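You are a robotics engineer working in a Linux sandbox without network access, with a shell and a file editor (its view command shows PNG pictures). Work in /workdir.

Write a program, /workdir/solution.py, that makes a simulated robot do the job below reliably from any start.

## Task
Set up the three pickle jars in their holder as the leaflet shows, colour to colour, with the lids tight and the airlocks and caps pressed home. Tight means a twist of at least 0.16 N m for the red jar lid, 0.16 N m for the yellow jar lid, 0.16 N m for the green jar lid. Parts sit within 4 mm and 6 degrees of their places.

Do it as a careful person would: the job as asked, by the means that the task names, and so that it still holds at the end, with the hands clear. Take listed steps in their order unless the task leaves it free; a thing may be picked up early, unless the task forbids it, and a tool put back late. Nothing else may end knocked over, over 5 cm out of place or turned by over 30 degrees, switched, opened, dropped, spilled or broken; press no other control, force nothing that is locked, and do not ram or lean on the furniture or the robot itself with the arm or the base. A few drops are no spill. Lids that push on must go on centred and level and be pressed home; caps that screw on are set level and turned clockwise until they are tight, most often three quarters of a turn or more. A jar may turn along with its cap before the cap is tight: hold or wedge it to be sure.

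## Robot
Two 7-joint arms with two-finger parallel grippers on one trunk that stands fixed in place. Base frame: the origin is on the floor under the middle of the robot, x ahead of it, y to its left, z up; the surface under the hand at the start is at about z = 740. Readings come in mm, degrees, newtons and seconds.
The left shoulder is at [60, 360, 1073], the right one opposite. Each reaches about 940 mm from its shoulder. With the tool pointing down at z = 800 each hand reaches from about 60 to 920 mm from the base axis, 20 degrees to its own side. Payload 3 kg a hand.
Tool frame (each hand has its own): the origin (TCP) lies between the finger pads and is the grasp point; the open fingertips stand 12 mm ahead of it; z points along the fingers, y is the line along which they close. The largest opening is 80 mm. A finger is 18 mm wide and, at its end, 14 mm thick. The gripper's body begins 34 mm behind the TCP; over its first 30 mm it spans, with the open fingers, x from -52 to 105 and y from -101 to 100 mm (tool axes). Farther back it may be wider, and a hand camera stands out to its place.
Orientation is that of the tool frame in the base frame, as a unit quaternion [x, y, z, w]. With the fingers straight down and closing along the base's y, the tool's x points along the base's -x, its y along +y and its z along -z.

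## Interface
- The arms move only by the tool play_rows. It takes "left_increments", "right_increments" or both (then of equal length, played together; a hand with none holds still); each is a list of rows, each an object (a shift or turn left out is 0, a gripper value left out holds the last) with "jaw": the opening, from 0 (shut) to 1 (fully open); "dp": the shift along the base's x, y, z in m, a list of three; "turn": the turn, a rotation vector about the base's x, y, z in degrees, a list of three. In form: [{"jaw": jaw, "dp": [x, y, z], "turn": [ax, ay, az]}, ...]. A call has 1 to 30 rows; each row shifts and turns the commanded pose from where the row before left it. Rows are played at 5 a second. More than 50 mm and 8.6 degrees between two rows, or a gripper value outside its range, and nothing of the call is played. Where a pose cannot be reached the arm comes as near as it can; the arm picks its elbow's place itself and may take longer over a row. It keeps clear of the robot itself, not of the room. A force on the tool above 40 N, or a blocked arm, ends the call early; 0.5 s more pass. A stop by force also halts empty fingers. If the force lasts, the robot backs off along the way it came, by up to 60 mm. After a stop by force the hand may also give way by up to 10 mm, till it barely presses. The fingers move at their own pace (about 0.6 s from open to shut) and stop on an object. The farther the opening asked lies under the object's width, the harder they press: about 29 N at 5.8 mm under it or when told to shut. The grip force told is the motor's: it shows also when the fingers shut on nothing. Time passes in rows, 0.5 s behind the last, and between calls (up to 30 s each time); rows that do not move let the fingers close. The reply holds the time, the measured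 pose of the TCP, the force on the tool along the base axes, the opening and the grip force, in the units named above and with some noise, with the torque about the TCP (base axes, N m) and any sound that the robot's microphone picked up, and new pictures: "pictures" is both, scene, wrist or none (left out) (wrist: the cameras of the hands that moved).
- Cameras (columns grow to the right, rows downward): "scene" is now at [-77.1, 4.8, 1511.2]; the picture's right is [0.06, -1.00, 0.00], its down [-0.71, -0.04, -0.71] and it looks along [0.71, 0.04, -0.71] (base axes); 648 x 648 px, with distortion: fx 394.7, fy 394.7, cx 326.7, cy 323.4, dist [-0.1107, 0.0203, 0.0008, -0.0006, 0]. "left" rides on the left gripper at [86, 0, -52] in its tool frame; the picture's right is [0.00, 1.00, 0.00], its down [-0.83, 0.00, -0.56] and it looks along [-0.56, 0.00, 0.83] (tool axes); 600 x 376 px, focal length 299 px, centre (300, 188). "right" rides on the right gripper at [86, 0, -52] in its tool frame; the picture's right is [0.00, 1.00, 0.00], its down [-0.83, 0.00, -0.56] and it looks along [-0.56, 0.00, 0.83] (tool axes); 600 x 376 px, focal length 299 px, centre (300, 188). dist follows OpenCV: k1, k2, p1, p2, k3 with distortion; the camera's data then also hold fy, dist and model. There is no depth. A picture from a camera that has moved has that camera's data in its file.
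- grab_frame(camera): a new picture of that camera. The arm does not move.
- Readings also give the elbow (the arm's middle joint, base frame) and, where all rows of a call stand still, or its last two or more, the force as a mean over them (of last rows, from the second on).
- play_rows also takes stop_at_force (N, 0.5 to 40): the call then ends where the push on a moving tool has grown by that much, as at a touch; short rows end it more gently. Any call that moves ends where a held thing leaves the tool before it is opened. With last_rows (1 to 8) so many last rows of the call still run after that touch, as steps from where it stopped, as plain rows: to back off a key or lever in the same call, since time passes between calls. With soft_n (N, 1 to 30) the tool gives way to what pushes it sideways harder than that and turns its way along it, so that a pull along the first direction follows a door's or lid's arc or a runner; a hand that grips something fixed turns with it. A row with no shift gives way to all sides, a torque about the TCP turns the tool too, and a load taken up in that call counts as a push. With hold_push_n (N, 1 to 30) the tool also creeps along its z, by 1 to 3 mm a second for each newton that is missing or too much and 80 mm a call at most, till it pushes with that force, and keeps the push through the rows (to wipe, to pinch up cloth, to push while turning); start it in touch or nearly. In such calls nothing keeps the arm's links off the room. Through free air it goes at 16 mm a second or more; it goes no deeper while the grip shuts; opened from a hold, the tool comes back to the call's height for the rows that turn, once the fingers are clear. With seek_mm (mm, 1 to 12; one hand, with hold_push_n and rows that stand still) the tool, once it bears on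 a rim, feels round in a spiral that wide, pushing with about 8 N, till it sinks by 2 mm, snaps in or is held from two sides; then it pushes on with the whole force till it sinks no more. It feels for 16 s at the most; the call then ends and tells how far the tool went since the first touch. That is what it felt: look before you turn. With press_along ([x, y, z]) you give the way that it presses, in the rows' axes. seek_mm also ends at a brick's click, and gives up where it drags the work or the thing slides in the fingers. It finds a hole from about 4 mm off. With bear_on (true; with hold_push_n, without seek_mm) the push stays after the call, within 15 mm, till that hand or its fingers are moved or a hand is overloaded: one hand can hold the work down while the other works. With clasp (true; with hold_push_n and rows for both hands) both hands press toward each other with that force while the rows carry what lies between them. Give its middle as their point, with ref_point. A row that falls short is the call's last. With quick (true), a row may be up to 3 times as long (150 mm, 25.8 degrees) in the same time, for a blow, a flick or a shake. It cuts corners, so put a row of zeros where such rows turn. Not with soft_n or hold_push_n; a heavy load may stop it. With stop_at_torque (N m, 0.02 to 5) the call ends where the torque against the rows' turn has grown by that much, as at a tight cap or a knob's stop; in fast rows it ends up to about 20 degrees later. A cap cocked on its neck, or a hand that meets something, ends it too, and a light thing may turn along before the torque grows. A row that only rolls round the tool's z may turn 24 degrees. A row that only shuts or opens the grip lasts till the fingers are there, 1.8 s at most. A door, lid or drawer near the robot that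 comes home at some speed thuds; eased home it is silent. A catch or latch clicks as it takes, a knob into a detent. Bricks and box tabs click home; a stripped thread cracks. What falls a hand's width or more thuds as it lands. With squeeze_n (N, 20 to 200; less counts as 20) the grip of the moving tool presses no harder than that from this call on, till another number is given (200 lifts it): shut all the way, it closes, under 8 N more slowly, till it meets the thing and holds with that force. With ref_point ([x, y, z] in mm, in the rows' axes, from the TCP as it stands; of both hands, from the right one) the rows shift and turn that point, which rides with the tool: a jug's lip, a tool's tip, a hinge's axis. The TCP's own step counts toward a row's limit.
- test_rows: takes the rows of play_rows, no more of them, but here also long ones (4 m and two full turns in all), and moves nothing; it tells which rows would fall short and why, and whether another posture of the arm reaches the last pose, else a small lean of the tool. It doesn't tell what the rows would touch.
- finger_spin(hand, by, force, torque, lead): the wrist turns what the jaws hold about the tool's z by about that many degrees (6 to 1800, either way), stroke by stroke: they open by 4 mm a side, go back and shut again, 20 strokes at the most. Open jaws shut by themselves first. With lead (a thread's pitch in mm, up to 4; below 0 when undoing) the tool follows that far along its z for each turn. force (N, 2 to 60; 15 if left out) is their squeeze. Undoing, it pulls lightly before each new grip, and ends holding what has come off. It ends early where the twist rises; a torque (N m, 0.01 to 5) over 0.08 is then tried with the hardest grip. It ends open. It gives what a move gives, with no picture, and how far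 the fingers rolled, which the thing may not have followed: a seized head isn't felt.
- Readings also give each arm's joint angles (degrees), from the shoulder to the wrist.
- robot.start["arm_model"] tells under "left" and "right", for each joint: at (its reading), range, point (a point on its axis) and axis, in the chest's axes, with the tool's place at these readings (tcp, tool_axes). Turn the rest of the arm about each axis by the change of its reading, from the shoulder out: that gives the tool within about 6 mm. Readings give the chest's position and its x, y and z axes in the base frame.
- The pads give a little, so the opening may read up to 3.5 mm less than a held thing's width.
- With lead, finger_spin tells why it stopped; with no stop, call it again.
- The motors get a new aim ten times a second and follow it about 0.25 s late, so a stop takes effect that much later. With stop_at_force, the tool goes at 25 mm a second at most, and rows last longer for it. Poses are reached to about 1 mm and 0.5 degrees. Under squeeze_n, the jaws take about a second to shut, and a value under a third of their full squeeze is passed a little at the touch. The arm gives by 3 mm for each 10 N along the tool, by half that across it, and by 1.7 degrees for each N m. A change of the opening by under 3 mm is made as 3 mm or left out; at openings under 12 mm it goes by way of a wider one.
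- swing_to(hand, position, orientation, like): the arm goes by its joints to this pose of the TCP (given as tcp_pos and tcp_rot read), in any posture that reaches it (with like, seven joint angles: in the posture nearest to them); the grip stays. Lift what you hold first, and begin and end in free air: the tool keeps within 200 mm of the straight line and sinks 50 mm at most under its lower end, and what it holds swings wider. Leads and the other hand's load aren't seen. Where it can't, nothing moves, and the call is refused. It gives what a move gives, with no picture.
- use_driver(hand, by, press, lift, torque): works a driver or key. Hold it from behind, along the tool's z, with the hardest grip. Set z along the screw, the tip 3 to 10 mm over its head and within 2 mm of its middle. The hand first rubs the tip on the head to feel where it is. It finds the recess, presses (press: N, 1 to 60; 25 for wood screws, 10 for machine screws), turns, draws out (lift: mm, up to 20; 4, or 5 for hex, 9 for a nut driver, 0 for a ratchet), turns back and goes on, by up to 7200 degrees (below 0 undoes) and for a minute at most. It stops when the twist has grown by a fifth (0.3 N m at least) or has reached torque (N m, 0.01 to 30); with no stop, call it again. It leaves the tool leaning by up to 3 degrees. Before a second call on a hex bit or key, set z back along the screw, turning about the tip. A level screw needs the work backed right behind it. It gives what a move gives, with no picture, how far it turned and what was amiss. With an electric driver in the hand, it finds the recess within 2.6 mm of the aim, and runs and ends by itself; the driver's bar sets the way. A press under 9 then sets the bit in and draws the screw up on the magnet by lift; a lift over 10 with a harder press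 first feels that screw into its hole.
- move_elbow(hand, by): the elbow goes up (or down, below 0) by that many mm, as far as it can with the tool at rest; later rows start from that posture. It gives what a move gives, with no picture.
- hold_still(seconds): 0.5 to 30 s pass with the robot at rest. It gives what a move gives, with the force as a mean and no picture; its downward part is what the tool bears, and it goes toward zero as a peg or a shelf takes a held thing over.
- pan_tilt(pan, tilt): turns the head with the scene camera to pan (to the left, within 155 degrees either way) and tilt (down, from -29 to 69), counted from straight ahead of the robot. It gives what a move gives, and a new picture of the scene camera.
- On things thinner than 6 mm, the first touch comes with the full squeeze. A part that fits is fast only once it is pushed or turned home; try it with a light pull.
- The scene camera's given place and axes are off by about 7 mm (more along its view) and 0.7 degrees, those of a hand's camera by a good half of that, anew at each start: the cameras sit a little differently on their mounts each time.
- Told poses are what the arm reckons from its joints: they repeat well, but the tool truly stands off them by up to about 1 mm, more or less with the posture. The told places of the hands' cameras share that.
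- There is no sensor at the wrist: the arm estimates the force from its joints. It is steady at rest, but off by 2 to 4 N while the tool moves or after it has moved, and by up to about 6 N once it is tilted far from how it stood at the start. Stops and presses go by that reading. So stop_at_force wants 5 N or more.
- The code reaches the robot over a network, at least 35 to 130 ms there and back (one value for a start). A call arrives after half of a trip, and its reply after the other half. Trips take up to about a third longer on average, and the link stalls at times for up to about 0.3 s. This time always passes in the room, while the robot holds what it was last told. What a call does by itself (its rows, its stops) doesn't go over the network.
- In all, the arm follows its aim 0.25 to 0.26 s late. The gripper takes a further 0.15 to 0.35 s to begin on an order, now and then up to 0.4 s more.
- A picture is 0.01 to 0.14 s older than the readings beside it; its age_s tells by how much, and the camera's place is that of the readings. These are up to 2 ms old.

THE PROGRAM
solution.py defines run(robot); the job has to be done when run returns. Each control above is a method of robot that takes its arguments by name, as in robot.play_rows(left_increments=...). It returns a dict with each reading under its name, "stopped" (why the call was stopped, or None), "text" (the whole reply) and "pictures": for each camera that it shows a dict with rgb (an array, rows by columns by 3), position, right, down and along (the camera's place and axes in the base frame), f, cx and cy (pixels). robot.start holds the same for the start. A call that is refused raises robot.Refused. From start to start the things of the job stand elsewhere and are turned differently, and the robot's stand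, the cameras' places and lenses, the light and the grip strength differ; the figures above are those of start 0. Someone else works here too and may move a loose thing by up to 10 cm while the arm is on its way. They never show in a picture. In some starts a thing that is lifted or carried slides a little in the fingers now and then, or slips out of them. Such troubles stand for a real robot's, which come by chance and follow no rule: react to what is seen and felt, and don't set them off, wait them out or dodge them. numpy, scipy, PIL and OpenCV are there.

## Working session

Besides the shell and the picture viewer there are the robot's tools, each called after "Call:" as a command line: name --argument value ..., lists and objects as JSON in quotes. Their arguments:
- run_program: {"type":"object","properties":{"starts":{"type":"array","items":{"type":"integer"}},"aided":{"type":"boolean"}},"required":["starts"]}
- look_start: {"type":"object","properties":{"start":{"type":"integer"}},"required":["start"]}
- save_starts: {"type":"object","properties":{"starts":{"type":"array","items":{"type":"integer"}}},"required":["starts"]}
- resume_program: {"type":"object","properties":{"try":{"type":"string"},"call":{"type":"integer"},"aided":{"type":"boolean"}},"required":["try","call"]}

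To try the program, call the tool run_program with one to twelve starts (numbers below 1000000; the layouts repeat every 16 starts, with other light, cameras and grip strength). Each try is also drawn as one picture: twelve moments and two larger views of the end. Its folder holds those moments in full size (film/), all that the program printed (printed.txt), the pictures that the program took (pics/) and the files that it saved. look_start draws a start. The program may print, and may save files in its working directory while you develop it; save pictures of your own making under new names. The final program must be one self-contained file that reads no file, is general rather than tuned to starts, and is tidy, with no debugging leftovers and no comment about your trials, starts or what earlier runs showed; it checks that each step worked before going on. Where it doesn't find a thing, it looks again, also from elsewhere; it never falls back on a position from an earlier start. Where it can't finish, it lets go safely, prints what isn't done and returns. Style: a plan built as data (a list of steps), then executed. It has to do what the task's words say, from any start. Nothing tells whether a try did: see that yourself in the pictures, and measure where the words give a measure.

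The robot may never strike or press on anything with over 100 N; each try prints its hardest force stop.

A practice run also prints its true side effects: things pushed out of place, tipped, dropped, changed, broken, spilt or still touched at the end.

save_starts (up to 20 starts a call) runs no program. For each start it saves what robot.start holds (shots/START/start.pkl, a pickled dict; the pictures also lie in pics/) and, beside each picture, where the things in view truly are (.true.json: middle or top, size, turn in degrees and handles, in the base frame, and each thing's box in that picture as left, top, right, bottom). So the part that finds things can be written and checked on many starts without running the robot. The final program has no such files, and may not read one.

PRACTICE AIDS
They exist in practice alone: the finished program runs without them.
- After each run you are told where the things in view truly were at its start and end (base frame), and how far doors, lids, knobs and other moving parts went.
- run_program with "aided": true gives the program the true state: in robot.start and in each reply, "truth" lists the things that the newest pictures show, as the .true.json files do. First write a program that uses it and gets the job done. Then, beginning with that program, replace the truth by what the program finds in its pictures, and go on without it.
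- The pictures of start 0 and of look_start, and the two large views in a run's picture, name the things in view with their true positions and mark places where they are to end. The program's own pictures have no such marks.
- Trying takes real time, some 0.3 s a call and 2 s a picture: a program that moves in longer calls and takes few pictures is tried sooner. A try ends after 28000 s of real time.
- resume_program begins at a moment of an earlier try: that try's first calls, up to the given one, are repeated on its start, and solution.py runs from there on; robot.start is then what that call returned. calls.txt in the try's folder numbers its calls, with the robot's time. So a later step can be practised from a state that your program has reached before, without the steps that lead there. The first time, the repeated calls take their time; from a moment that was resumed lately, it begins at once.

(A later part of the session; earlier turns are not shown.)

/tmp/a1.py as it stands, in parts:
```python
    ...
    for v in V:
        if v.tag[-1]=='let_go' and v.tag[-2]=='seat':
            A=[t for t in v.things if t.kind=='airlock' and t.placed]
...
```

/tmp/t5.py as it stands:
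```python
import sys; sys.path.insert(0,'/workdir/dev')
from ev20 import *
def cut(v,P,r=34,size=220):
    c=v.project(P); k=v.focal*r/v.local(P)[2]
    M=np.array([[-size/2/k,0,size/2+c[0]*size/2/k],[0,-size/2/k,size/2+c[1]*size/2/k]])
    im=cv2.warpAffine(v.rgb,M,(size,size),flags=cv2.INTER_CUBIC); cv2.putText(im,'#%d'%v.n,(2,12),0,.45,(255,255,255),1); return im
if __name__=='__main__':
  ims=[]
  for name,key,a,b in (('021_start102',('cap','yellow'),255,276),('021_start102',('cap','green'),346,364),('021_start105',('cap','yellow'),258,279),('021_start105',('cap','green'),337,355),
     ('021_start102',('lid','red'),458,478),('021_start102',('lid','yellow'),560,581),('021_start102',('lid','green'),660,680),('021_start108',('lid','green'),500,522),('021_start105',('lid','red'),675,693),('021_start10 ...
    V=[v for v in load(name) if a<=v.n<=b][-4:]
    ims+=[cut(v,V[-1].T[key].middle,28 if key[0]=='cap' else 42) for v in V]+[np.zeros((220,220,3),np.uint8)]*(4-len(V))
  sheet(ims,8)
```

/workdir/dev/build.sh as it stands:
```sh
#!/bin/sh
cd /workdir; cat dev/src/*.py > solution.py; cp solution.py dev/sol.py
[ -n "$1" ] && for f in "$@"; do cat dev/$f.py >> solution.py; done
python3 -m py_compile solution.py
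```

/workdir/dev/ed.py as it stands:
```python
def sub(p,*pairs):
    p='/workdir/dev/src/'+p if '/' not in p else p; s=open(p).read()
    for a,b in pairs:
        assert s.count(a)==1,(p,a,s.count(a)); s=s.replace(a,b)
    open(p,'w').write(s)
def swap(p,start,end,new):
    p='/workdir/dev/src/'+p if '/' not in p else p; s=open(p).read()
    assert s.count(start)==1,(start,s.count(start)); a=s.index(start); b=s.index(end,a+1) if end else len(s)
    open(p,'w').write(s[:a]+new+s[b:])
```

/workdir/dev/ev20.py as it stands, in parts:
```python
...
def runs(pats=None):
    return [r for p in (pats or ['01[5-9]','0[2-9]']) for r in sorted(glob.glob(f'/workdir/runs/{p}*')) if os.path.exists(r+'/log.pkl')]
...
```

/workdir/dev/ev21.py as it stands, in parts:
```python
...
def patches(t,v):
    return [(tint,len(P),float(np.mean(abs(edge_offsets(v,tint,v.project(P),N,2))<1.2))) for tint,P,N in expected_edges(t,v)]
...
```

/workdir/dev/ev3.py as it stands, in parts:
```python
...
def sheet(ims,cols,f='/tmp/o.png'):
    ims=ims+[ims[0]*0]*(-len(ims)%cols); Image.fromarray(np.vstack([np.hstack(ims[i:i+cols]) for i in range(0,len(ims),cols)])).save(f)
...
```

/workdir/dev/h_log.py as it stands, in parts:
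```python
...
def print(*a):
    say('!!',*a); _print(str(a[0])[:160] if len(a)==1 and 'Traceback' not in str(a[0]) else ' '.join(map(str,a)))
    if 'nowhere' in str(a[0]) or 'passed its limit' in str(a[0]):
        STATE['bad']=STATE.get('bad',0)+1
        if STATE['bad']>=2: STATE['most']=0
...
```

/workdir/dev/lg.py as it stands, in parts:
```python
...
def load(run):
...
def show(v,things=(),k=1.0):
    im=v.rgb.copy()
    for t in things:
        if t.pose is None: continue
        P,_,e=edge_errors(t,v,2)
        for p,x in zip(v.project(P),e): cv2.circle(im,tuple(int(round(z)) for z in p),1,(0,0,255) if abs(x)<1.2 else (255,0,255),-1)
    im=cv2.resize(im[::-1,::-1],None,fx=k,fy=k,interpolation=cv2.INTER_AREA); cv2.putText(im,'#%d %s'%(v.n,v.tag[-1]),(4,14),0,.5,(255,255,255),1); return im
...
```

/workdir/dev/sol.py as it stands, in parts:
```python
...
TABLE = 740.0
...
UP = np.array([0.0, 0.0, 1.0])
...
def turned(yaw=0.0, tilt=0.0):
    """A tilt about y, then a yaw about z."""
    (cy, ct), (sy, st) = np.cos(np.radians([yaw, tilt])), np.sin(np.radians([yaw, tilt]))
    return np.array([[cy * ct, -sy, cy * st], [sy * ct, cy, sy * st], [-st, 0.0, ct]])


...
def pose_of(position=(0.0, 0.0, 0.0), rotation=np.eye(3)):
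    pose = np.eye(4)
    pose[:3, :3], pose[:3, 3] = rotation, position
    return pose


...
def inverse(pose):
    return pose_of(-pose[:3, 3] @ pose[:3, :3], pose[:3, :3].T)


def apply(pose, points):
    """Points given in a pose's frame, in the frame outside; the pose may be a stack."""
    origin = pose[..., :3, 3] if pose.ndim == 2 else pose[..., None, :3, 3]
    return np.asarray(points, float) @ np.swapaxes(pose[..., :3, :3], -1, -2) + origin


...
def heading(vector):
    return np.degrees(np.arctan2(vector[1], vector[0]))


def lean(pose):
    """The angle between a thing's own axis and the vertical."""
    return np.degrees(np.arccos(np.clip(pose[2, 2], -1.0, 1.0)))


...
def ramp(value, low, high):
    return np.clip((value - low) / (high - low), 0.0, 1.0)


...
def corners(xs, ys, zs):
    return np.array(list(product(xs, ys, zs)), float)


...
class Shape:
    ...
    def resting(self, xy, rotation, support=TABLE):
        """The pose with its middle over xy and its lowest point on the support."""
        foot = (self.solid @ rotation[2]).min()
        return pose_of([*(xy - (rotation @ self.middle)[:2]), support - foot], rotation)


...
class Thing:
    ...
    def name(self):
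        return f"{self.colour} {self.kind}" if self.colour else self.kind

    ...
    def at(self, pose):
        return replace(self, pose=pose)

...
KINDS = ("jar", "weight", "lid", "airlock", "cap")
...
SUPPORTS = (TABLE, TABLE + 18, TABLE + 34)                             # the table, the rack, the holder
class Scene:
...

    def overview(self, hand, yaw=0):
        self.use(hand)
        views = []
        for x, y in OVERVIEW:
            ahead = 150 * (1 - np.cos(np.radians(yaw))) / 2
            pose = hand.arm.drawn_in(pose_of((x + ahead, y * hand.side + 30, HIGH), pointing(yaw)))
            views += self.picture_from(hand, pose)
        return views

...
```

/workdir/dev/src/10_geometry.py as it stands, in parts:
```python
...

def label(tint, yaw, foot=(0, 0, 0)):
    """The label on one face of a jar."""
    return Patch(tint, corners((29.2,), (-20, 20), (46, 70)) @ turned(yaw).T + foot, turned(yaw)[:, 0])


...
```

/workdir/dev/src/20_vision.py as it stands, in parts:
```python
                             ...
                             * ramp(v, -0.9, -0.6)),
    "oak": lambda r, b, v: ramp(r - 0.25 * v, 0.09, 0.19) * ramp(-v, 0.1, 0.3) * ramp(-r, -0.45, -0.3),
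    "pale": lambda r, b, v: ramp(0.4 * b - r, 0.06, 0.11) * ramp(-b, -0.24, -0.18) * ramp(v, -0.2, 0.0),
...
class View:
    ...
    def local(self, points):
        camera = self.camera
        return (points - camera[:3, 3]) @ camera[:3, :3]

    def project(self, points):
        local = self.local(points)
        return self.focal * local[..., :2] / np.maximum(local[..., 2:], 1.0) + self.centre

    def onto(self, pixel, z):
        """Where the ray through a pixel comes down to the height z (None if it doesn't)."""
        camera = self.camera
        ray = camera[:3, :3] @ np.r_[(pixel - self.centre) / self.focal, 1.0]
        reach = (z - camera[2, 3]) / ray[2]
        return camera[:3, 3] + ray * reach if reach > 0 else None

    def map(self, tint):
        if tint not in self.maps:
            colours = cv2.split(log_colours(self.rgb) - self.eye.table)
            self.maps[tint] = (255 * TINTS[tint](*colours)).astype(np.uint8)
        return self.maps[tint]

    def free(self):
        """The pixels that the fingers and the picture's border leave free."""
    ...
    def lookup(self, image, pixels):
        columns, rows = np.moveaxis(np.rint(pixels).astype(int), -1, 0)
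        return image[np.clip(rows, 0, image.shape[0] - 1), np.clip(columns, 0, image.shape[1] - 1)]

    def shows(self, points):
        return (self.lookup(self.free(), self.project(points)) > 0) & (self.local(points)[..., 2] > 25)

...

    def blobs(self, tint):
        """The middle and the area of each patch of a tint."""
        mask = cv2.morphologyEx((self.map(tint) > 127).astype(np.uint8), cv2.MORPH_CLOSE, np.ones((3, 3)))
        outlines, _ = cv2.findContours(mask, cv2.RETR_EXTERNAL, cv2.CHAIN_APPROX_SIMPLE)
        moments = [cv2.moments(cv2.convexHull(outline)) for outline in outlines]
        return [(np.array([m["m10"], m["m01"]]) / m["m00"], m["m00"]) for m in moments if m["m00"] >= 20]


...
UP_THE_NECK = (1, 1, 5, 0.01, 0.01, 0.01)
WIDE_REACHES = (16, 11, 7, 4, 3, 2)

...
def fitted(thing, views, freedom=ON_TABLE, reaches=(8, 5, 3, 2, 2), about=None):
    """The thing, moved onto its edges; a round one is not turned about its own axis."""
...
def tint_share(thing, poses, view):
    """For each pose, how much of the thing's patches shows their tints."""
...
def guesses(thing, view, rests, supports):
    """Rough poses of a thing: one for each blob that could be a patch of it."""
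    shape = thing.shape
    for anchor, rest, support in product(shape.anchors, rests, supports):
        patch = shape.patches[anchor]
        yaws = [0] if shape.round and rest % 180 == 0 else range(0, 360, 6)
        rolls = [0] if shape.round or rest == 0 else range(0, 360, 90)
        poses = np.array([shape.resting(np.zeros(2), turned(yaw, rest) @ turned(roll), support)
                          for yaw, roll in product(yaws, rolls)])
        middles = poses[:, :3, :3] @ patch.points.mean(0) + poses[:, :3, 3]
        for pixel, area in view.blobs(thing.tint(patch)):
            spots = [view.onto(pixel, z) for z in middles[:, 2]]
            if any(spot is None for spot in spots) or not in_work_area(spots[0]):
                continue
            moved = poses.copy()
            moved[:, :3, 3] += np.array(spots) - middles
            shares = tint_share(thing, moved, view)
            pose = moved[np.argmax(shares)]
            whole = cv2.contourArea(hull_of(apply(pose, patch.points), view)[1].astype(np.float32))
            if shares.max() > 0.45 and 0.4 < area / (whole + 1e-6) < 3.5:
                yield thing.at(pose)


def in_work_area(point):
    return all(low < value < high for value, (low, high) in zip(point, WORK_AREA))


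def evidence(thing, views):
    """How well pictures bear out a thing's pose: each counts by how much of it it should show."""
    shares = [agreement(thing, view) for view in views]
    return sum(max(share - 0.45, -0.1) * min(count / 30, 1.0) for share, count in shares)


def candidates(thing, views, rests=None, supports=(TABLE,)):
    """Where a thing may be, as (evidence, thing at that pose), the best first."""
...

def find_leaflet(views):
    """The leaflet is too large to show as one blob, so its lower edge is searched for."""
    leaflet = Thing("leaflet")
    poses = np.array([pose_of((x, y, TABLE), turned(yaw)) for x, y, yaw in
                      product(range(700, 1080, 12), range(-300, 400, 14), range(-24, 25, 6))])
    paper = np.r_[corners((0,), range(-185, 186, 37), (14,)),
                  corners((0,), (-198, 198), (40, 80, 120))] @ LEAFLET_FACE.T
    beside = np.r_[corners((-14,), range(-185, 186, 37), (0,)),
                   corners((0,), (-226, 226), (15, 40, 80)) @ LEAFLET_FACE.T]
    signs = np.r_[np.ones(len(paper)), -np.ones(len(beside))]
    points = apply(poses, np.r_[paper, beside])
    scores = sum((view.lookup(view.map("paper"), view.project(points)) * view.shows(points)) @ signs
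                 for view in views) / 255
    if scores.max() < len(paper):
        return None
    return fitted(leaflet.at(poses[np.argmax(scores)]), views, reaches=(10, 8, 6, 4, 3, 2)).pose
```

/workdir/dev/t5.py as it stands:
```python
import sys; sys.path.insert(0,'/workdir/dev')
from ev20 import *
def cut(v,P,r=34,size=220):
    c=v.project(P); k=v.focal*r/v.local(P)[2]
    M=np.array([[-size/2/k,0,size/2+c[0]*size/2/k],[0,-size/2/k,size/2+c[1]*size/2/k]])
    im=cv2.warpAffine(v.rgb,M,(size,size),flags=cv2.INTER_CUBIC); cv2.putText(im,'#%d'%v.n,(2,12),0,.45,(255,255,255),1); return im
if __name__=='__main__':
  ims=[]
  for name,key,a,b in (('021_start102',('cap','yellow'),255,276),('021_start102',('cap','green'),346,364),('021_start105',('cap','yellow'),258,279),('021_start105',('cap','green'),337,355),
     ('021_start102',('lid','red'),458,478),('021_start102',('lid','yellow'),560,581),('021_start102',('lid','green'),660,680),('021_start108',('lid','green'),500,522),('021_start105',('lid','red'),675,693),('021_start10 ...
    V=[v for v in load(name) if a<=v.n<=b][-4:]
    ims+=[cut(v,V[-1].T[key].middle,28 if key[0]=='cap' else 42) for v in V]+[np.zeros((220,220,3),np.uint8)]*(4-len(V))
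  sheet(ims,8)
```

View /tmp/o.png

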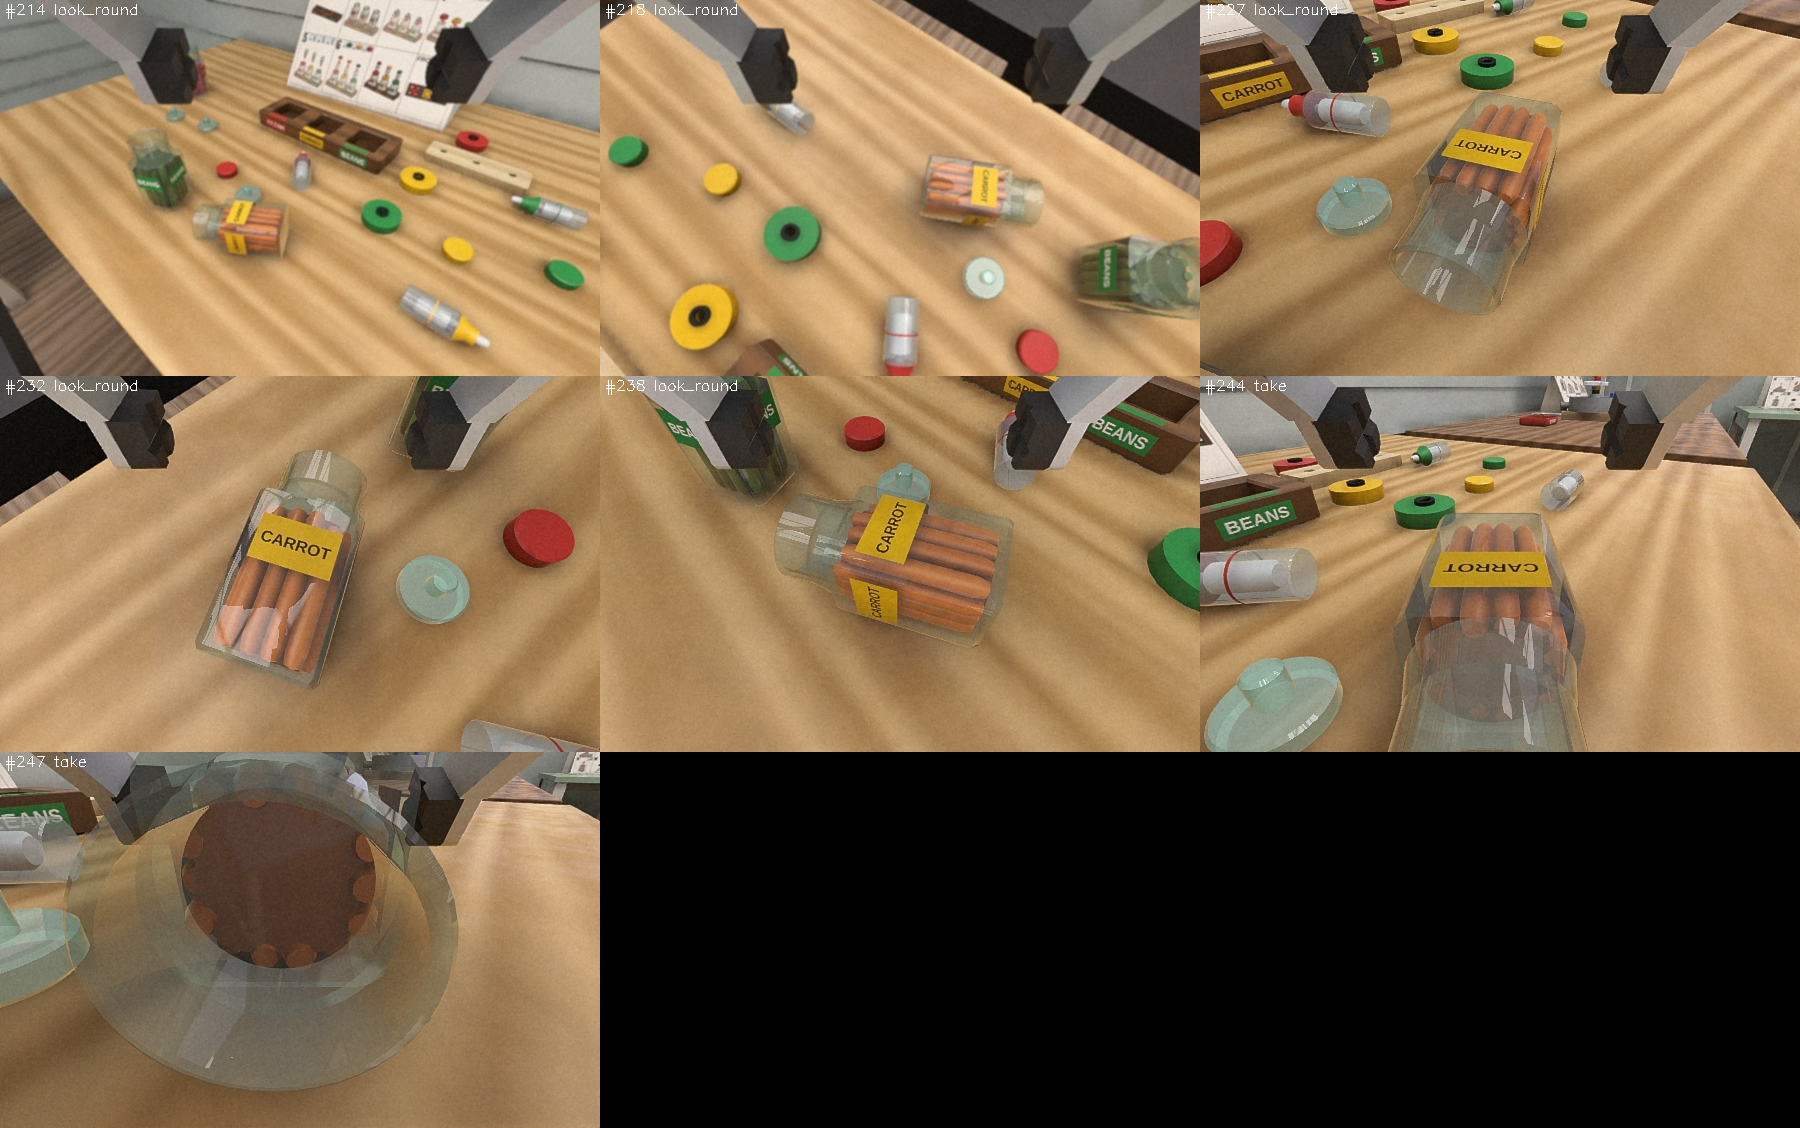

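```bash
cd /workdir && sed -i "s/ and v.tag\[-2\]=='seat'//" /tmp/a1.py && python3 /tmp/a1.py
```

```text
('green', 'foot') 27 [[-0.79, -0.36, -0.28], [-0.26, -0.09, 0.04], [-0.67, -0.52, -0.32]]
('green', 'neck') 16 [[-0.28, -0.22, -0.19], [0.14, 0.16, 0.25], [-0.33, -0.2, -0.1]]
('red', 'foot') 11 [[0.39, 0.66, 0.99], [0.13, 0.21, 0.31], [-1.34, -1.07, -0.88]]
('red', 'neck') 8 [[-0.21, -0.17, -0.16], [0.11, 0.19, 0.23], [-0.42, -0.24, -0.15]]
('yellow', 'foot') 27 [[0.03, 0.07, 0.27], [-1.39, -0.96, -0.14], [-0.56, -0.22, 0.11]]
('yellow', 'neck') 22 [[-0.26, -0.16, -0.11], [0.09, 0.17, 0.28], [-0.47, -0.15, -0.05]]
```

View /tmp/o.png

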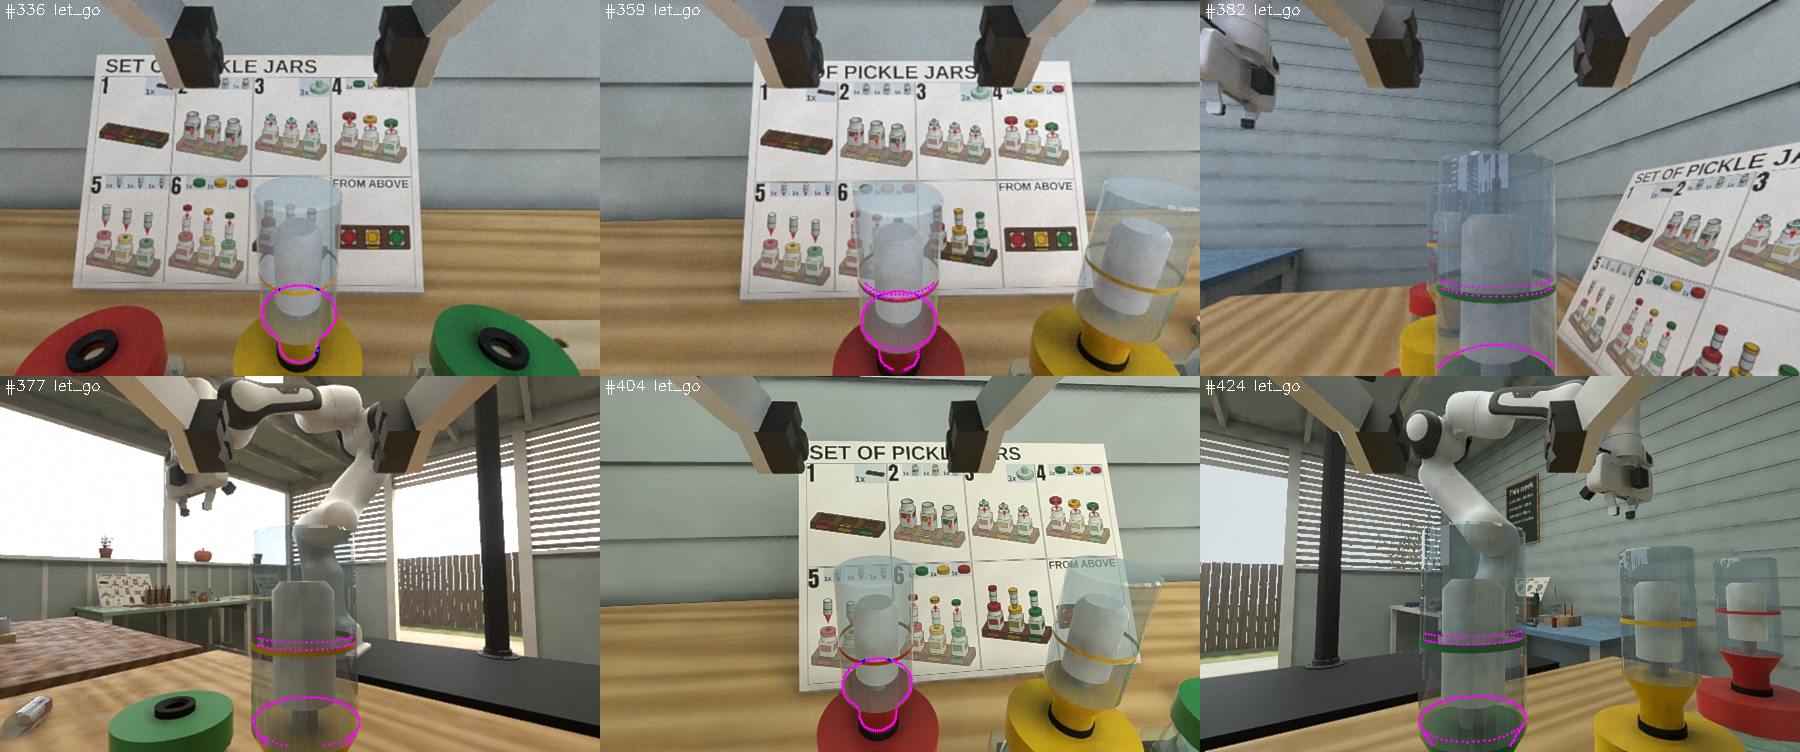

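```bash
cd /workdir && cp -r dev/src dev/bak/src_c6a && python3 - <<'E'
import sys; sys.path.insert(0,'dev')
from ed import *
sub('20_vision.py',
('''    "oak": lambda''','''    "clear": lambda r, b, v: ramp(-np.hypot(np.hypot(r + 0.2, b - 0.17), v + 0.2), -0.45, -0.2),
    "oak": lambda'''),
('''    def blobs(self, tint):
        """The middle and the area of each patch of a tint."""
        mask = cv2.morphologyEx((self.map(tint) > 127).astype(np.uint8), cv2.MORPH_CLOSE, np.ones((3, 3)))
        outlines, _ = cv2.findContours(mask, cv2.RETR_EXTERNAL, cv2.CHAIN_APPROX_SIMPLE)
        moments = [cv2.moments(cv2.convexHull(outline)) for outline in outlines]
        return [(np.array([m["m10"], m["m01"]]) / m["m00"], m["m00"]) for m in moments if m["m00"] >= 20]
''','''    def mask(self, tint):
        return cv2.morphologyEx((self.map(tint) > 127).astype(np.uint8), cv2.MORPH_CLOSE, np.ones((3, 3)))

    def stray(self, thing):
        """The pixels with a thing's tint that no other known thing accounts for."""
        tint = thing.tint(thing.shape.patches[0])
        mask = self.mask(tint) & self.free()
        for other in self.things:
            if other.pose is None or other.key == thing.key:
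                continue
            pieces = [other.shape.solid] if other.kind in ("leaflet", "jar") else [
                patch.points for patch in other.shape.patches if other.tint(patch).startswith(tint.split()[0])]
            for points in (apply(other.pose, piece) for piece in pieces):
                points = points[self.local(points)[:, 2] > 25]
                if len(points):
                    outline = cv2.convexHull(self.project(points).astype(np.int32))
                    cv2.polylines(cv2.fillConvexPoly(mask, outline, 0), [outline], True, 0, 7)
        return cv2.morphologyEx(mask, cv2.MORPH_OPEN, np.ones((3, 3)))


def blobs(mask):
    """The middle and the area of each patch in a mask."""
    outlines, _ = cv2.findContours(mask, cv2.RETR_EXTERNAL, cv2.CHAIN_APPROX_SIMPLE)
    moments = [cv2.moments(cv2.convexHull(outline)) for outline in outlines]
    return [(np.array([m["m10"], m["m01"]]) / m["m00"], m["m00"]) for m in moments if m["m00"] >= 20]
'''),
('view.blobs(thing.tint(patch))','blobs(view.mask(thing.tint(patch)))'),
('''WIDE_REACHES =''','''ANYHOW = (10, 10, 10, 20, 20, 20)
WIDE_REACHES ='''),
('''def find_leaflet(views):''','''def sightings(thing, views):
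    """Points at which the pictures show a thing's tint with nothing known to explain it, the likeliest first."""
    patch = thing.shape.patches[0].points
    size = np.linalg.norm(patch - patch.mean(0), axis=1).max()
    masks = [view.stray(thing) for view in views]
    depths = [cv2.distanceTransform(cv2.morphologyEx(mask, cv2.MORPH_CLOSE, np.ones((15, 15))), cv2.DIST_L2, 3)
              for mask in masks]
    found = []
    for view, mask in zip(views, masks):
        for pixel, area in blobs(mask):
            points = [view.onto(pixel, z) for z in np.arange(TABLE + 6, TABLE + 170, 2)]
            points = np.array([point for point in points if point is not None and in_work_area(point)]).reshape(-1, 3)
            filled = area / np.pi / (size * view.focal / view.local(points)[:, 2]) ** 2
            points = points[(filled > 0.1) & (filled < 1.5)]
            scores = (TABLE - points[:, 2]) / 200
            for other, depth in zip(views, depths):
                inside = other.lookup(depth, other.project(points)) * other.local(points)[:, 2] / other.focal
                scores += other.shows(points) * (np.minimum(inside, 2) / 2 + inside / size - 0.4)
            if len(points) and scores.max() > 0:
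                found.append((scores.max(), points[np.argmax(scores)]))
    chosen = []
    for _, point in sorted(found, key=lambda pair: -pair[0]):
        if all(np.linalg.norm(point - other) > 25 for other in chosen):
            chosen.append(point)
    return chosen


def tumbled(thing, views, point):
    """The poses, at any lean, that suit a thing whose tint shows at a point."""
    shape = thing.shape
    rolls = [0] if shape.round else range(0, 360, 15)
    poses = np.array([pose_of(point, turned(yaw, tilt) @ turned(roll))
                      for yaw, tilt, roll in product(range(0, 360, 15), range(0, 181, 15), rolls)])
    poses = poses @ pose_of(-shape.patches[0].points.mean(0))
    sunk = TABLE - poses[:, 2, 3] - (poses[:, 2, :3] @ shape.solid.T).min(1)
    shares = sum(tint_share(thing, poses, view) for view in views) - 0.1 * np.maximum(sunk - 3, 0)
    chosen = []
    for pose in poses[np.argsort(-shares)[:150]]:
        if len(chosen) < 10 and all(pose[:3, 2] @ other[:3, 2] < 0.87 for other in chosen):
            chosen.append(pose)
    return [fitted(thing.at(pose), views, ANYHOW, WIDE_REACHES + (2,)) for pose in chosen]


def at_rest(thing, views):
    """The thing laid flat on the table, if it nearly lies so."""
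    rest = min(thing.shape.rests, key=lambda rest: abs(rest - lean(thing.pose)))
    if abs(rest - lean(thing.pose)) > 6 or thing.points[:, 2].min() > TABLE + 3:
        return thing
    levelling = turned(heading(thing.pose[:3, 2]), rest) @ turned(heading(thing.pose[:3, 2]), lean(thing.pose)).T
    return fitted(thing.at(thing.shape.resting(thing.middle[:2], levelling @ thing.pose[:3, :3])), views)


def hollowness(thing, view, side):
    """How much darker a face of a lid or a cap is just inside its far rim than on that rim."""
    camera = apply(inverse(thing.pose), view.camera[:3, 3])
    ways = np.array([turned(heading(-camera) + yaw)[:, 0] for yaw in range(-60, 61, 10)])
    radii = thing.shape.girth + np.arange(-6, -0.9, 0.5)
    points = apply(thing.pose, ways[:, None] * radii[:, None] + UP * thing.shape.disc * (side > 0))
    if view.shows(points).mean() < 0.9:
        return np.nan
    light = np.log(view.rgb.max(2).astype(np.float32) + 6)
    profile = np.median(cv2.remap(light, view.project(points).astype(np.float32), None, cv2.INTER_LINEAR), 0)
    return profile[7:].max() - profile[:7].min()


def right_way_round(thing, view):
    """From -1 to 1: how far a picture bears out which end is the top, where the outline doesn't tell."""
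    to_camera = view.camera[:3, 3] - thing.middle
    slant = thing.pose[:3, 2] @ to_camera / np.linalg.norm(to_camera)
    if thing.kind == "jar" and abs(slant) < 0.75:
        probes = apply(thing.pose, corners((-9, 0, 9), (-9, 0, 9), (8, 16, 100, 108)))
        clear = view.lookup(view.map("clear"), view.project(probes)).reshape(-1, 4).mean(0) / 255
        return (clear[2:].mean() - clear[:2].mean()) * view.shows(probes).all()
    if thing.kind in ("lid", "cap") and abs(slant) > 0.45 and np.linalg.norm(to_camera) < 240:
        return np.sign(slant) * np.nan_to_num(1 - 2 * ramp(hollowness(thing, view, slant), 0.1, 0.3))
    return 0.0


def righted(thing, views):
    """The thing turned end for end, if the pictures say so."""
    if sum(right_way_round(thing, view) for view in views) > -0.2:
        return thing
    middle = thing.shape.patches[0].points[:, 2]
    return thing.at(thing.pose @ pose_of(UP * (middle.min() + middle.max()), turned(0, 180)))


def find_leaflet(views):'''))
E
dev/build.sh && cat > dev/ev23.py <<'E'
# free-pose identification over all logged triples of near views
from ev20 import *
import time
def triples(name):
    V=load(name); out=[]; i=0
    near=[v for v in V if 'look_round' in v.tag and ('search' in v.tag or '_shots' in v.tag or 'examine' in v.tag)]
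    groups=[]
    for v in near:
        # aim point of the camera on the table
        P=v.onto(v.centre,TABLE+12); d=1e9 if P is None else np.linalg.norm(P-v.camera[:3,3])
        if d>290: continue
        if groups and v.n-groups[-1][-1][0].n<14 and np.linalg.norm(P-groups[-1][-1][1])<70 and len(groups[-1])<3: groups[-1].append((v,P))
        else: groups.append([(v,P)])
    return [g for g in groups if len(g)>=2]
def work(name):
    lines=[]; ims=[]
    for g in triples(name):
        views=[v for v,_ in g]; P=np.median([p for _,p in g],0); v=views[-1]
        T=[x for w in views for x in w.truth or [] if x['name'].split()[-1] in KINDS]
        if not T: continue
        x=min(T,key=lambda x:np.linalg.norm(P[:2]-x['centre'][:2]))
        if np.linalg.norm(P[:2]-x['centre'][:2])>35: continue
        kind=x['name'].split()[-1]
        t=v.T[kind,x['name'].split()[0]] if kind!='weight' else min([t for t in v.things if t.kind=='weight'],key=lambda t:-1 if t.pose is None else np.linalg.norm(t.middle-x['centre']))
        t0=time.time(); S=sightings(t,views)
        s='%s #%d %d %s tilt %d z %d | '%(name[4:],v.n,len(views),x['name'],x['tilt'],x['centre'][2])
        C=candidates(t,views,t.shape.rests,SUPPORTS); C=[c for c in C if np.linalg.norm(c[1].middle-P)<60]
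        def d(f): return 'ev %.2f err %.1f lean %.0f way %.1f'%(evidence(f,views),np.linalg.norm(f.middle-x['centre']),lean(f.pose),sum(right_way_round(f,w) for w in views))
        s+=(d(C[0][1]) if C else 'none')+' | '
        S.sort(key=lambda p:np.linalg.norm(p-P))
        if S:
            f=max(tumbled(t,views,S[0]),key=lambda f:evidence(f,views))
            s+='%d sight %.0f '%(len(S),np.linalg.norm(S[0]-x['centre']))+d(f)
            f=at_rest(righted(f,views),views); s+=' -> %.0f %.1f'%(lean(f.pose),np.linalg.norm(f.middle-x['centre']))
            if abs(lean(f.pose)-x['tilt'])>8 or np.linalg.norm(f.middle-x['centre'])>4: s+=' BAD'; ims+=[show(w,[f],.66) for w in views]+[np.zeros((248,396,3),np.uint8)]*(3-len(views))
        else: s+='no sighting BAD'
        lines.append(s+' %.0fs'%(time.time()-t0))
    return lines,ims
if __name__=='__main__':
    from multiprocessing import Pool
    ims=[]
    for lines,I in Pool(2).imap(work,[os.path.basename(r) for r in runs(sys.argv[1:])]):
        print('\n'.join(lines)); ims+=I
    if ims: sheet(ims[:24],6)
E
cd dev && OMP_NUM_THREADS=1 timeout 570 python3 ev23.py 021 018
```

```text
start102 #126 3 red airlock cap tilt 0 z 746 | ev 1.03 err 0.8 lean 0 way 3.0 | 1 sight 1 ev 1.34 err 0.7 lean 178 way -3.0 -> 0 0.8 1s
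start102 #170 3 red airlock cap tilt 90 z 759 | ev 1.40 err 1.5 lean 90 way 0.8 | 2 sight 4 ev 1.57 err 1.0 lean 89 way 1.0 -> 90 0.9 1s
start102 #195 3 yellow airlock cap tilt 0 z 746 | ev 1.40 err 0.8 lean 0 way 3.0 | 1 sight 1 ev 1.49 err 0.7 lean 1 way 3.0 -> 0 0.8 1s
start102 #235 3 yellow airlock cap tilt 90 z 759 | ev 1.54 err 0.5 lean 90 way 1.0 | 2 sight 1 ev 1.60 err 0.6 lean 89 way 1.0 -> 90 0.5 1s
start102 #276 3 yellow airlock cap tilt 180 z 746 | ev 0.97 err 0.6 lean 180 way 3.0 | 2 sight 1 ev 1.03 err 1.9 lean 2 way -3.0 -> 180 0.6 1s
start102 #295 3 green airlock cap tilt 0 z 746 | ev 1.36 err 1.0 lean 0 way 2.6 | 6 sight 1 ev 1.49 err 0.8 lean 2 way 3.0 -> 0 1.0 1s
start102 #345 3 green airlock cap tilt 180 z 746 | ev 1.47 err 1.1 lean 0 way -3.0 | 6 sight 2 ev 1.49 err 1.1 lean 179 way 3.0 -> 180 1.3 1s
start102 #364 3 green airlock cap tilt 180 z 746 | ev 1.44 err 1.2 lean 0 way -3.0 | 7 sight 2 ev 1.51 err 1.1 lean 179 way 3.0 -> 180 1.3 1s
start102 #383 3 red jar lid tilt 0 z 750 | ev 1.34 err 0.9 lean 0 way 3.0 | 1 sight 8 ev 1.39 err 0.8 lean 1 way 3.0 -> 0 0.9 1s
start102 #432 3 red jar lid tilt 90 z 770 | ev 1.17 err 1.1 lean 90 way 1.0 | 2 sight 5 ev 1.34 err 1.5 lean 90 way 1.0 -> 90 1.1 1s
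start102 #538 3 yellow jar lid tilt 90 z 770 | ev 0.82 err 1.2 lean 90 way -0.6 | 1 sight 2 ev 0.96 err 1.2 lean 90 way 0.4 -> 90 1.3 1s
start102 #581 3 yellow jar lid tilt 180 z 750 | ev 1.11 err 1.3 lean 180 way 3.0 | 1 sight 5 ev 1.32 err 1.5 lean 179 way 3.0 -> 180 1.2 1s
start102 #600 3 green jar lid tilt 0 z 750 | ev 0.86 err 1.3 lean 0 way 3.0 | 4 sight 9 ev 1.30 err 1.7 lean 0 way 3.0 -> 0 1.3 1s
start102 #640 3 green jar lid tilt 90 z 770 | ev 0.55 err 1.4 lean 90 way 1.0 | 6 sight 2 ev 1.23 err 2.3 lean 90 way 1.0 -> 90 1.4 1s
start105 #119 3 red airlock cap tilt 0 z 746 | ev 1.58 err 1.9 lean 0 way 2.0 | 2 sight 2 ev 1.59 err 1.9 lean 178 way -2.0 -> 0 1.9 1s
start105 #162 3 red airlock cap tilt 90 z 759 | ev 1.62 err 1.4 lean 90 way 0.0 | 2 sight 2 ev 1.63 err 2.2 lean 89 way 0.0 -> 90 2.0 1s
start105 #185 3 yellow airlock cap tilt 0 z 746 | ev 1.41 err 1.4 lean 0 way 3.0 | 2 sight 2 ev 1.50 err 1.4 lean 179 way -3.0 -> 0 1.4 1s
start105 #233 3 yellow airlock cap tilt 90 z 759 | ev 0.20 err 0.8 lean 90 way -1.0 | 2 sight 3 ev 1.55 err 2.7 lean 89 way 1.0 -> 90 0.2 1s
start105 #279 3 yellow airlock cap tilt 180 z 746 | ev -0.02 err 0.5 lean 180 way 3.0 | 2 sight 2 ev 1.31 err 3.1 lean 177 way 3.0 -> 180 0.5 1s
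start105 #298 3 green airlock cap tilt 0 z 746 | ev 1.02 err 0.6 lean 180 way -3.0 | 3 sight 2 ev 1.21 err 1.4 lean 178 way -3.0 -> 0 0.5 1s
start105 #336 3 green airlock cap tilt 180 z 746 | ev 0.49 err 0.8 lean 180 way 3.0 | 6 sight 2 ev 1.20 err 2.4 lean 178 way 3.0 -> 180 0.8 1s
start105 #355 3 green airlock cap tilt 180 z 746 | ev 0.55 err 0.8 lean 180 way 3.0 | 4 sight 2 ev 1.35 err 3.5 lean 3 way -3.0 -> 180 0.8 1s
start105 #535 3 yellow airlock cap tilt 180 z 746 | ev 1.07 err 1.1 lean 180 way 3.0 | 2 sight 1 ev 1.62 err 3.2 lean 3 way -2.2 -> 180 1.1 1s
start105 #612 3 yellow airlock cap tilt 180 z 746 | ev 0.92 err 1.6 lean 180 way 3.0 | 2 sight 2 ev 1.17 err 1.8 lean 177 way 3.0 -> 180 1.6 1s
start105 #630 3 red jar lid tilt 0 z 750 | ev 0.80 err 2.0 lean 0 way 2.0 | 1 sight 5 ev 1.17 err 5.2 lean 178 way -2.0 -> 0 2.0 1s
start105 #737 3 red jar lid tilt 174 z 762 | none | 1 sight 2 ev 0.71 err 1.3 lean 173 way 3.0 -> 173 1.3 1s
start108 #119 3 red airlock cap tilt 0 z 746 | ev 1.36 err 1.3 lean 0 way 3.0 | 1 sight 1 ev 1.38 err 1.4 lean 1 way 3.0 -> 0 1.3 1s
start108 #163 3 red airlock cap tilt 90 z 759 | ev 1.57 err 0.7 lean 90 way 1.0 | 2 sight 3 ev 1.58 err 1.3 lean 90 way -1.0 -> 90 0.7 1s
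start108 #182 3 yellow airlock cap tilt 0 z 746 | ev 1.60 err 1.9 lean 0 way 3.0 | 1 sight 2 ev 1.64 err 1.8 lean 1 way 3.0 -> 0 1.9 1s
start108 #223 3 yellow airlock cap tilt 90 z 759 | ev 1.10 err 1.0 lean 90 way 1.0 | 2 sight 4 ev 1.30 err 1.1 lean 89 way 1.0 -> 90 1.0 1s
start108 #248 2 green airlock cap tilt 0 z 746 | ev 1.10 err 0.8 lean 0 way 1.0 | 5 sight 1 ev 1.10 err 1.6 lean 3 way 1.0 -> 0 0.8 0s
start108 #293 3 green airlock cap tilt 90 z 759 | ev 1.57 err 0.5 lean 90 way 1.0 | 5 sight 2 ev 1.63 err 0.7 lean 89 way 1.0 -> 90 0.5 1s
start108 #312 3 red jar lid tilt 0 z 750 | ev 1.15 err 0.9 lean 0 way 3.0 | 1 sight 8 ev 1.32 err 4.2 lean 179 way -3.0 -> 0 0.9 1s
start108 #356 2 red jar lid tilt 90 z 770 | ev 0.85 err 0.7 lean 90 way 0.0 | 2 sight 6 ev 1.03 err 1.0 lean 90 way 0.0 -> 90 0.7 1s
start108 #381 3 yellow jar lid tilt 0 z 750 | ev 1.62 err 0.6 lean 0 way 3.0 | 2 sight 15 ev 1.62 err 0.6 lean 0 way 3.0 -> 0 0.6 1s
start108 #421 3 yellow jar lid tilt 90 z 770 | ev 1.46 err 0.9 lean 90 way 1.0 | 2 sight 13 ev 1.18 err 3.4 lean 91 way -1.0 -> 90 1.0 1s
start108 #440 3 green jar lid tilt 0 z 750 | ev 1.26 err 0.6 lean 0 way 3.0 | 2 sight 7 ev 1.32 err 0.4 lean 1 way 3.0 -> 0 0.6 1s
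start108 #482 3 green jar lid tilt 90 z 770 | ev 1.33 err 1.6 lean 90 way 1.0 | 2 sight 6 ev 1.37 err 1.6 lean 90 way 1.0 -> 90 1.5 1s


start103 #137 3 green airlock tilt 90 z 756 | ev 1.47 err 0.8 lean 90 way 0.0 | 4 sight 26 ev 1.40 err 0.8 lean 91 way 0.0 -> 90 0.8 2s
start104 #255 3 yellow jar lid tilt 0 z 750 | ev 1.50 err 0.6 lean 0 way 3.0 | 2 sight 20 ev 1.63 err 3.7 lean 178 way -3.0 -> 0 0.6 1s
start105 #140 3 red airlock tilt 90 z 756 | ev 0.52 err 0.6 lean 90 way 0.0 | 2 sight 28 ev 0.71 err 1.5 lean 90 way 0.0 -> 90 0.6 2s
start105 #238 3 yellow label jar tilt 90 z 769 | ev 0.58 err 0.6 lean 90 way 2.3 | 4 sight 29 ev 1.00 err 1.7 lean 90 way -2.4 -> 90 0.7 1s
start105 #636 3 green airlock tilt 90 z 756 | ev 0.92 err 1.2 lean 90 way 0.0 | 1 sight 24 ev 0.99 err 1.4 lean 91 way 0.0 -> 90 1.2 1s
start105 #741 3 green airlock cap tilt 0 z 746 | ev 0.98 err 1.7 lean 180 way -2.9 | 1 sight 2 ev 1.23 err 1.9 lean 4 way 2.9 -> 0 1.6 0s
start106 #194 3 glass weight tilt 0 z 753 | ev 1.25 err 0.5 lean 0 way 0.0 | 2 sight 7 ev 1.31 err 0.6 lean 2 way 0.0 -> 0 0.5 1s
start106 #386 3 yellow airlock tilt 90 z 756 | ev 0.93 err 0.7 lean 90 way 0.0 | 1 sight 26 ev 0.84 err 0.7 lean 90 way 0.0 -> 90 0.7 1s
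start107 #147 3 red airlock tilt 90 z 756 | ev 1.43 err 1.1 lean 90 way 0.0 | 2 sight 23 ev 1.42 err 1.2 lean 90 way 0.0 -> 90 1.1 1s
start108 #444 2 green label jar tilt 0 z 799 | ev 0.50 err 1.0 lean 0 way 0.0 | 2 sight 56 ev -0.20 err 43.1 lean 99 way 1.2 -> 99 43.1 BAD 1s
```

```bash
cd /workdir/dev && cat > ev24.py <<'E'
# rank of the true sighting in the overview pictures
from ev20 import *
import sol
def work(name):
    V=load(name); first=[v for v in V if 'take' in v.tag][0]
    views=[v for v in V if 'overview' in v.tag and v.n<110][:8]
    for v in views: v.things=first.things
    s=name[4:]+' '; F=[]
    for t in first.things:
        if t.kind in KINDS and t.pose is not None:
            S=sightings(t,views); c=apply(t.pose,t.shape.patches[0].points.mean(0))
            d=[np.linalg.norm(p-c) for p in S]; k=[i for i,x in enumerate(d) if x<(25 if t.kind!='jar' else 65)]
            s+='%s%s:%s/%d '%(t.colour[0],t.kind[0],k[0] if k else '-',len(S))
            if t.kind in('cap','weight') and t.colour!='x': F+=[(t.colour[0]+t.kind[0],*p.round().astype(int).tolist()) for p,x in zip(S,d) if x>25 and (t.kind=='cap' or t.colour=='red')][:3]
    return s+'\n   '+str(F).replace(' ','').replace("'",'')
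if __name__=='__main__':
    from multiprocessing import Pool
    for s in Pool(2).imap(work,[os.path.basename(r) for r in runs(sys.argv[1:])]): print(s)
E
OMP_NUM_THREADS=1 timeout 570 python3 ev24.py 018
```

```text
start101 yj:0/3 rj:0/2 gj:0/2 yw:0/45 rw:0/45 gw:0/45 yl:0/2 rl:0/2 gl:0/4 ya:1/2 ra:0/3 ga:1/8 yc:0/2 rc:0/3 gc:0/6 
   [(rw,641,-28,758),(rw,1076,-598,766),(rw,1077,-214,768),(yc,643,72,752),(rc,643,147,756),(rc,652,179,746),(gc,718,-361,746),(gc,612,-148,746),(gc,578,-147,768)]
start102 yj:1/3 rj:0/1 gj:0/2 yw:0/20 rw:0/20 gw:1/20 yl:0/2 rl:0/2 gl:0/5 ya:1/2 ra:0/3 ga:1/9 yc:1/2 rc:0/3 gc:0/7 
   [(rw,738,-28,756),(rw,1064,-598,746),(rw,704,-317,772),(yc,734,66,754),(rc,734,176,746),(rc,734,143,750),(gc,598,-142,762),(gc,631,-146,748),(gc,605,-121,746)]
start103 yj:1/4 rj:0/4 gj:0/1 yw:0/20 rw:0/20 gw:3/20 yl:0/2 rl:0/1 gl:0/5 ya:1/2 ra:0/3 ga:0/9 yc:1/2 rc:0/2 gc:0/7 
   [(rw,745,44,768),(rw,585,-46,758),(rw,1078,-270,746),(yc,603,46,746),(rc,570,126,796),(gc,594,-188,746),(gc,561,-188,768),(gc,606,46,746)]
start104 yj:1/3 rj:0/2 gj:0/4 yw:0/17 rw:2/17 gw:2/17 yl:0/2 rl:0/2 gl:0/3 ya:1/2 ra:1/3 ga:0/9 yc:0/2 rc:0/2 gc:0/7 
   [(rw,873,66,754),(rw,667,38,758),(rw,1056,-275,816),(yc,665,135,756),(rc,662,228,758),(gc,545,68,754),(gc,567,-242,746),(gc,528,67,776)]
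start105 yj:1/3 rj:0/2 gj:0/2 yw:0/30 rw:11/30 gw:0/30 yl:0/2 rl:0/2 gl:0/3 ya:1/2 ra:2/3 ga:1/5 yc:0/2 rc:0/3 gc:1/5 
   [(rw,663,-8,758),(rw,1051,-551,746),(rw,731,-305,758),(yc,666,92,754),(rc,668,169,754),(rc,667,196,756),(gc,689,-115,746),(gc,584,-211,746),(gc,674,97,750)]
start106 yj:0/3 rj:0/2 gj:0/2 yw:1/37 rw:1/37 gw:2/37 yl:0/2 rl:0/2 gl:2/3 ya:0/2 ra:0/2 ga:2/6 yc:0/2 rc:0/2 gc:2/6 
   [(rw,948,-308,838),(rw,713,690,810),(rw,571,-104,758),(yc,581,1,746),(rc,581,78,748),(gc,734,61,746),(gc,658,-349,746),(gc,719,69,776)]
start107 yj:1/5 rj:0/3 gj:0/2 yw:3/18 rw:0/19 gw:0/18 yl:0/2 rl:0/2 gl:0/3 ya:0/2 ra:0/3 ga:1/8 yc:0/2 rc:0/2 gc:1/5 
   [(rw,711,-83,756),(rw,901,670,768),(rw,823,-458,762),(yc,715,14,752),(rc,716,128,756),(gc,690,-389,746),(gc,678,-389,774),(gc,544,-19,748)]
start108 yj:1/3 rj:0/1 gj:0/3 yw:0/25 rw:0/25 gw:1/25 yl:1/3 rl:0/2 gl:0/4 ya:1/2 ra:0/3 ga:0/6 yc:0/2 rc:0/3 gc:0/5 
   [(rw,604,-104,758),(rw,1025,644,770),(rw,748,-103,764),(yc,600,-10,756),(rc,605,77,748),(rc,598,104,756),(gc,614,-5,746),(gc,760,-456,746),(gc,480,-312,768)]
```

```bash
cd /workdir/dev && python3 - <<'E'
import sys; sys.path.insert(0,'/workdir/dev')
from ed import *
sub('20_vision.py',
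('''            pieces = [other.shape.solid] if other.kind in ("leaflet", "jar") else [
                patch.points for patch in other.shape.patches if other.tint(patch).startswith(tint.split()[0])]
''','''            pieces = [patch.points for patch in other.shape.patches if other.tint(patch).startswith(tint.split()[0])]
            if other.kind in ("leaflet", "jar", "airlock"):
                pieces = [other.shape.solid]
            elif other.kind == "holder":
                pieces.append(NAME_PLATES)
'''))
sub('10_geometry.py',('''

def label(tint''','''NAME_PLATES = corners((-130, 130), (-48,), (4, 30))


def label(tint'''))
E
./build.sh; cat > /tmp/a2.py <<'E'
import sys; sys.path.insert(0,'/workdir/dev')
from ev20 import *
ims=[]
for name,key in (('018_start102',('cap','green')),('018_start105',('weight','red'))):
    V=load(name); first=[v for v in V if 'take' in v.tag][0]
    views=[v for v in V if 'overview' in v.tag and v.n<110][:8]
    for v in views: v.things=first.things
    t=first.T[key]
    for v in views:
        m=v.stray(t); im=v.rgb.copy(); im[cv2.dilate(m,np.ones((3,3)))>0]=(255,0,255); ims.append(cv2.resize(im[::-1,::-1],None,fx=.75,fy=.75))
sheet(ims,4)
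E
python3 /tmp/a2.py
```

```text
(no output)
```

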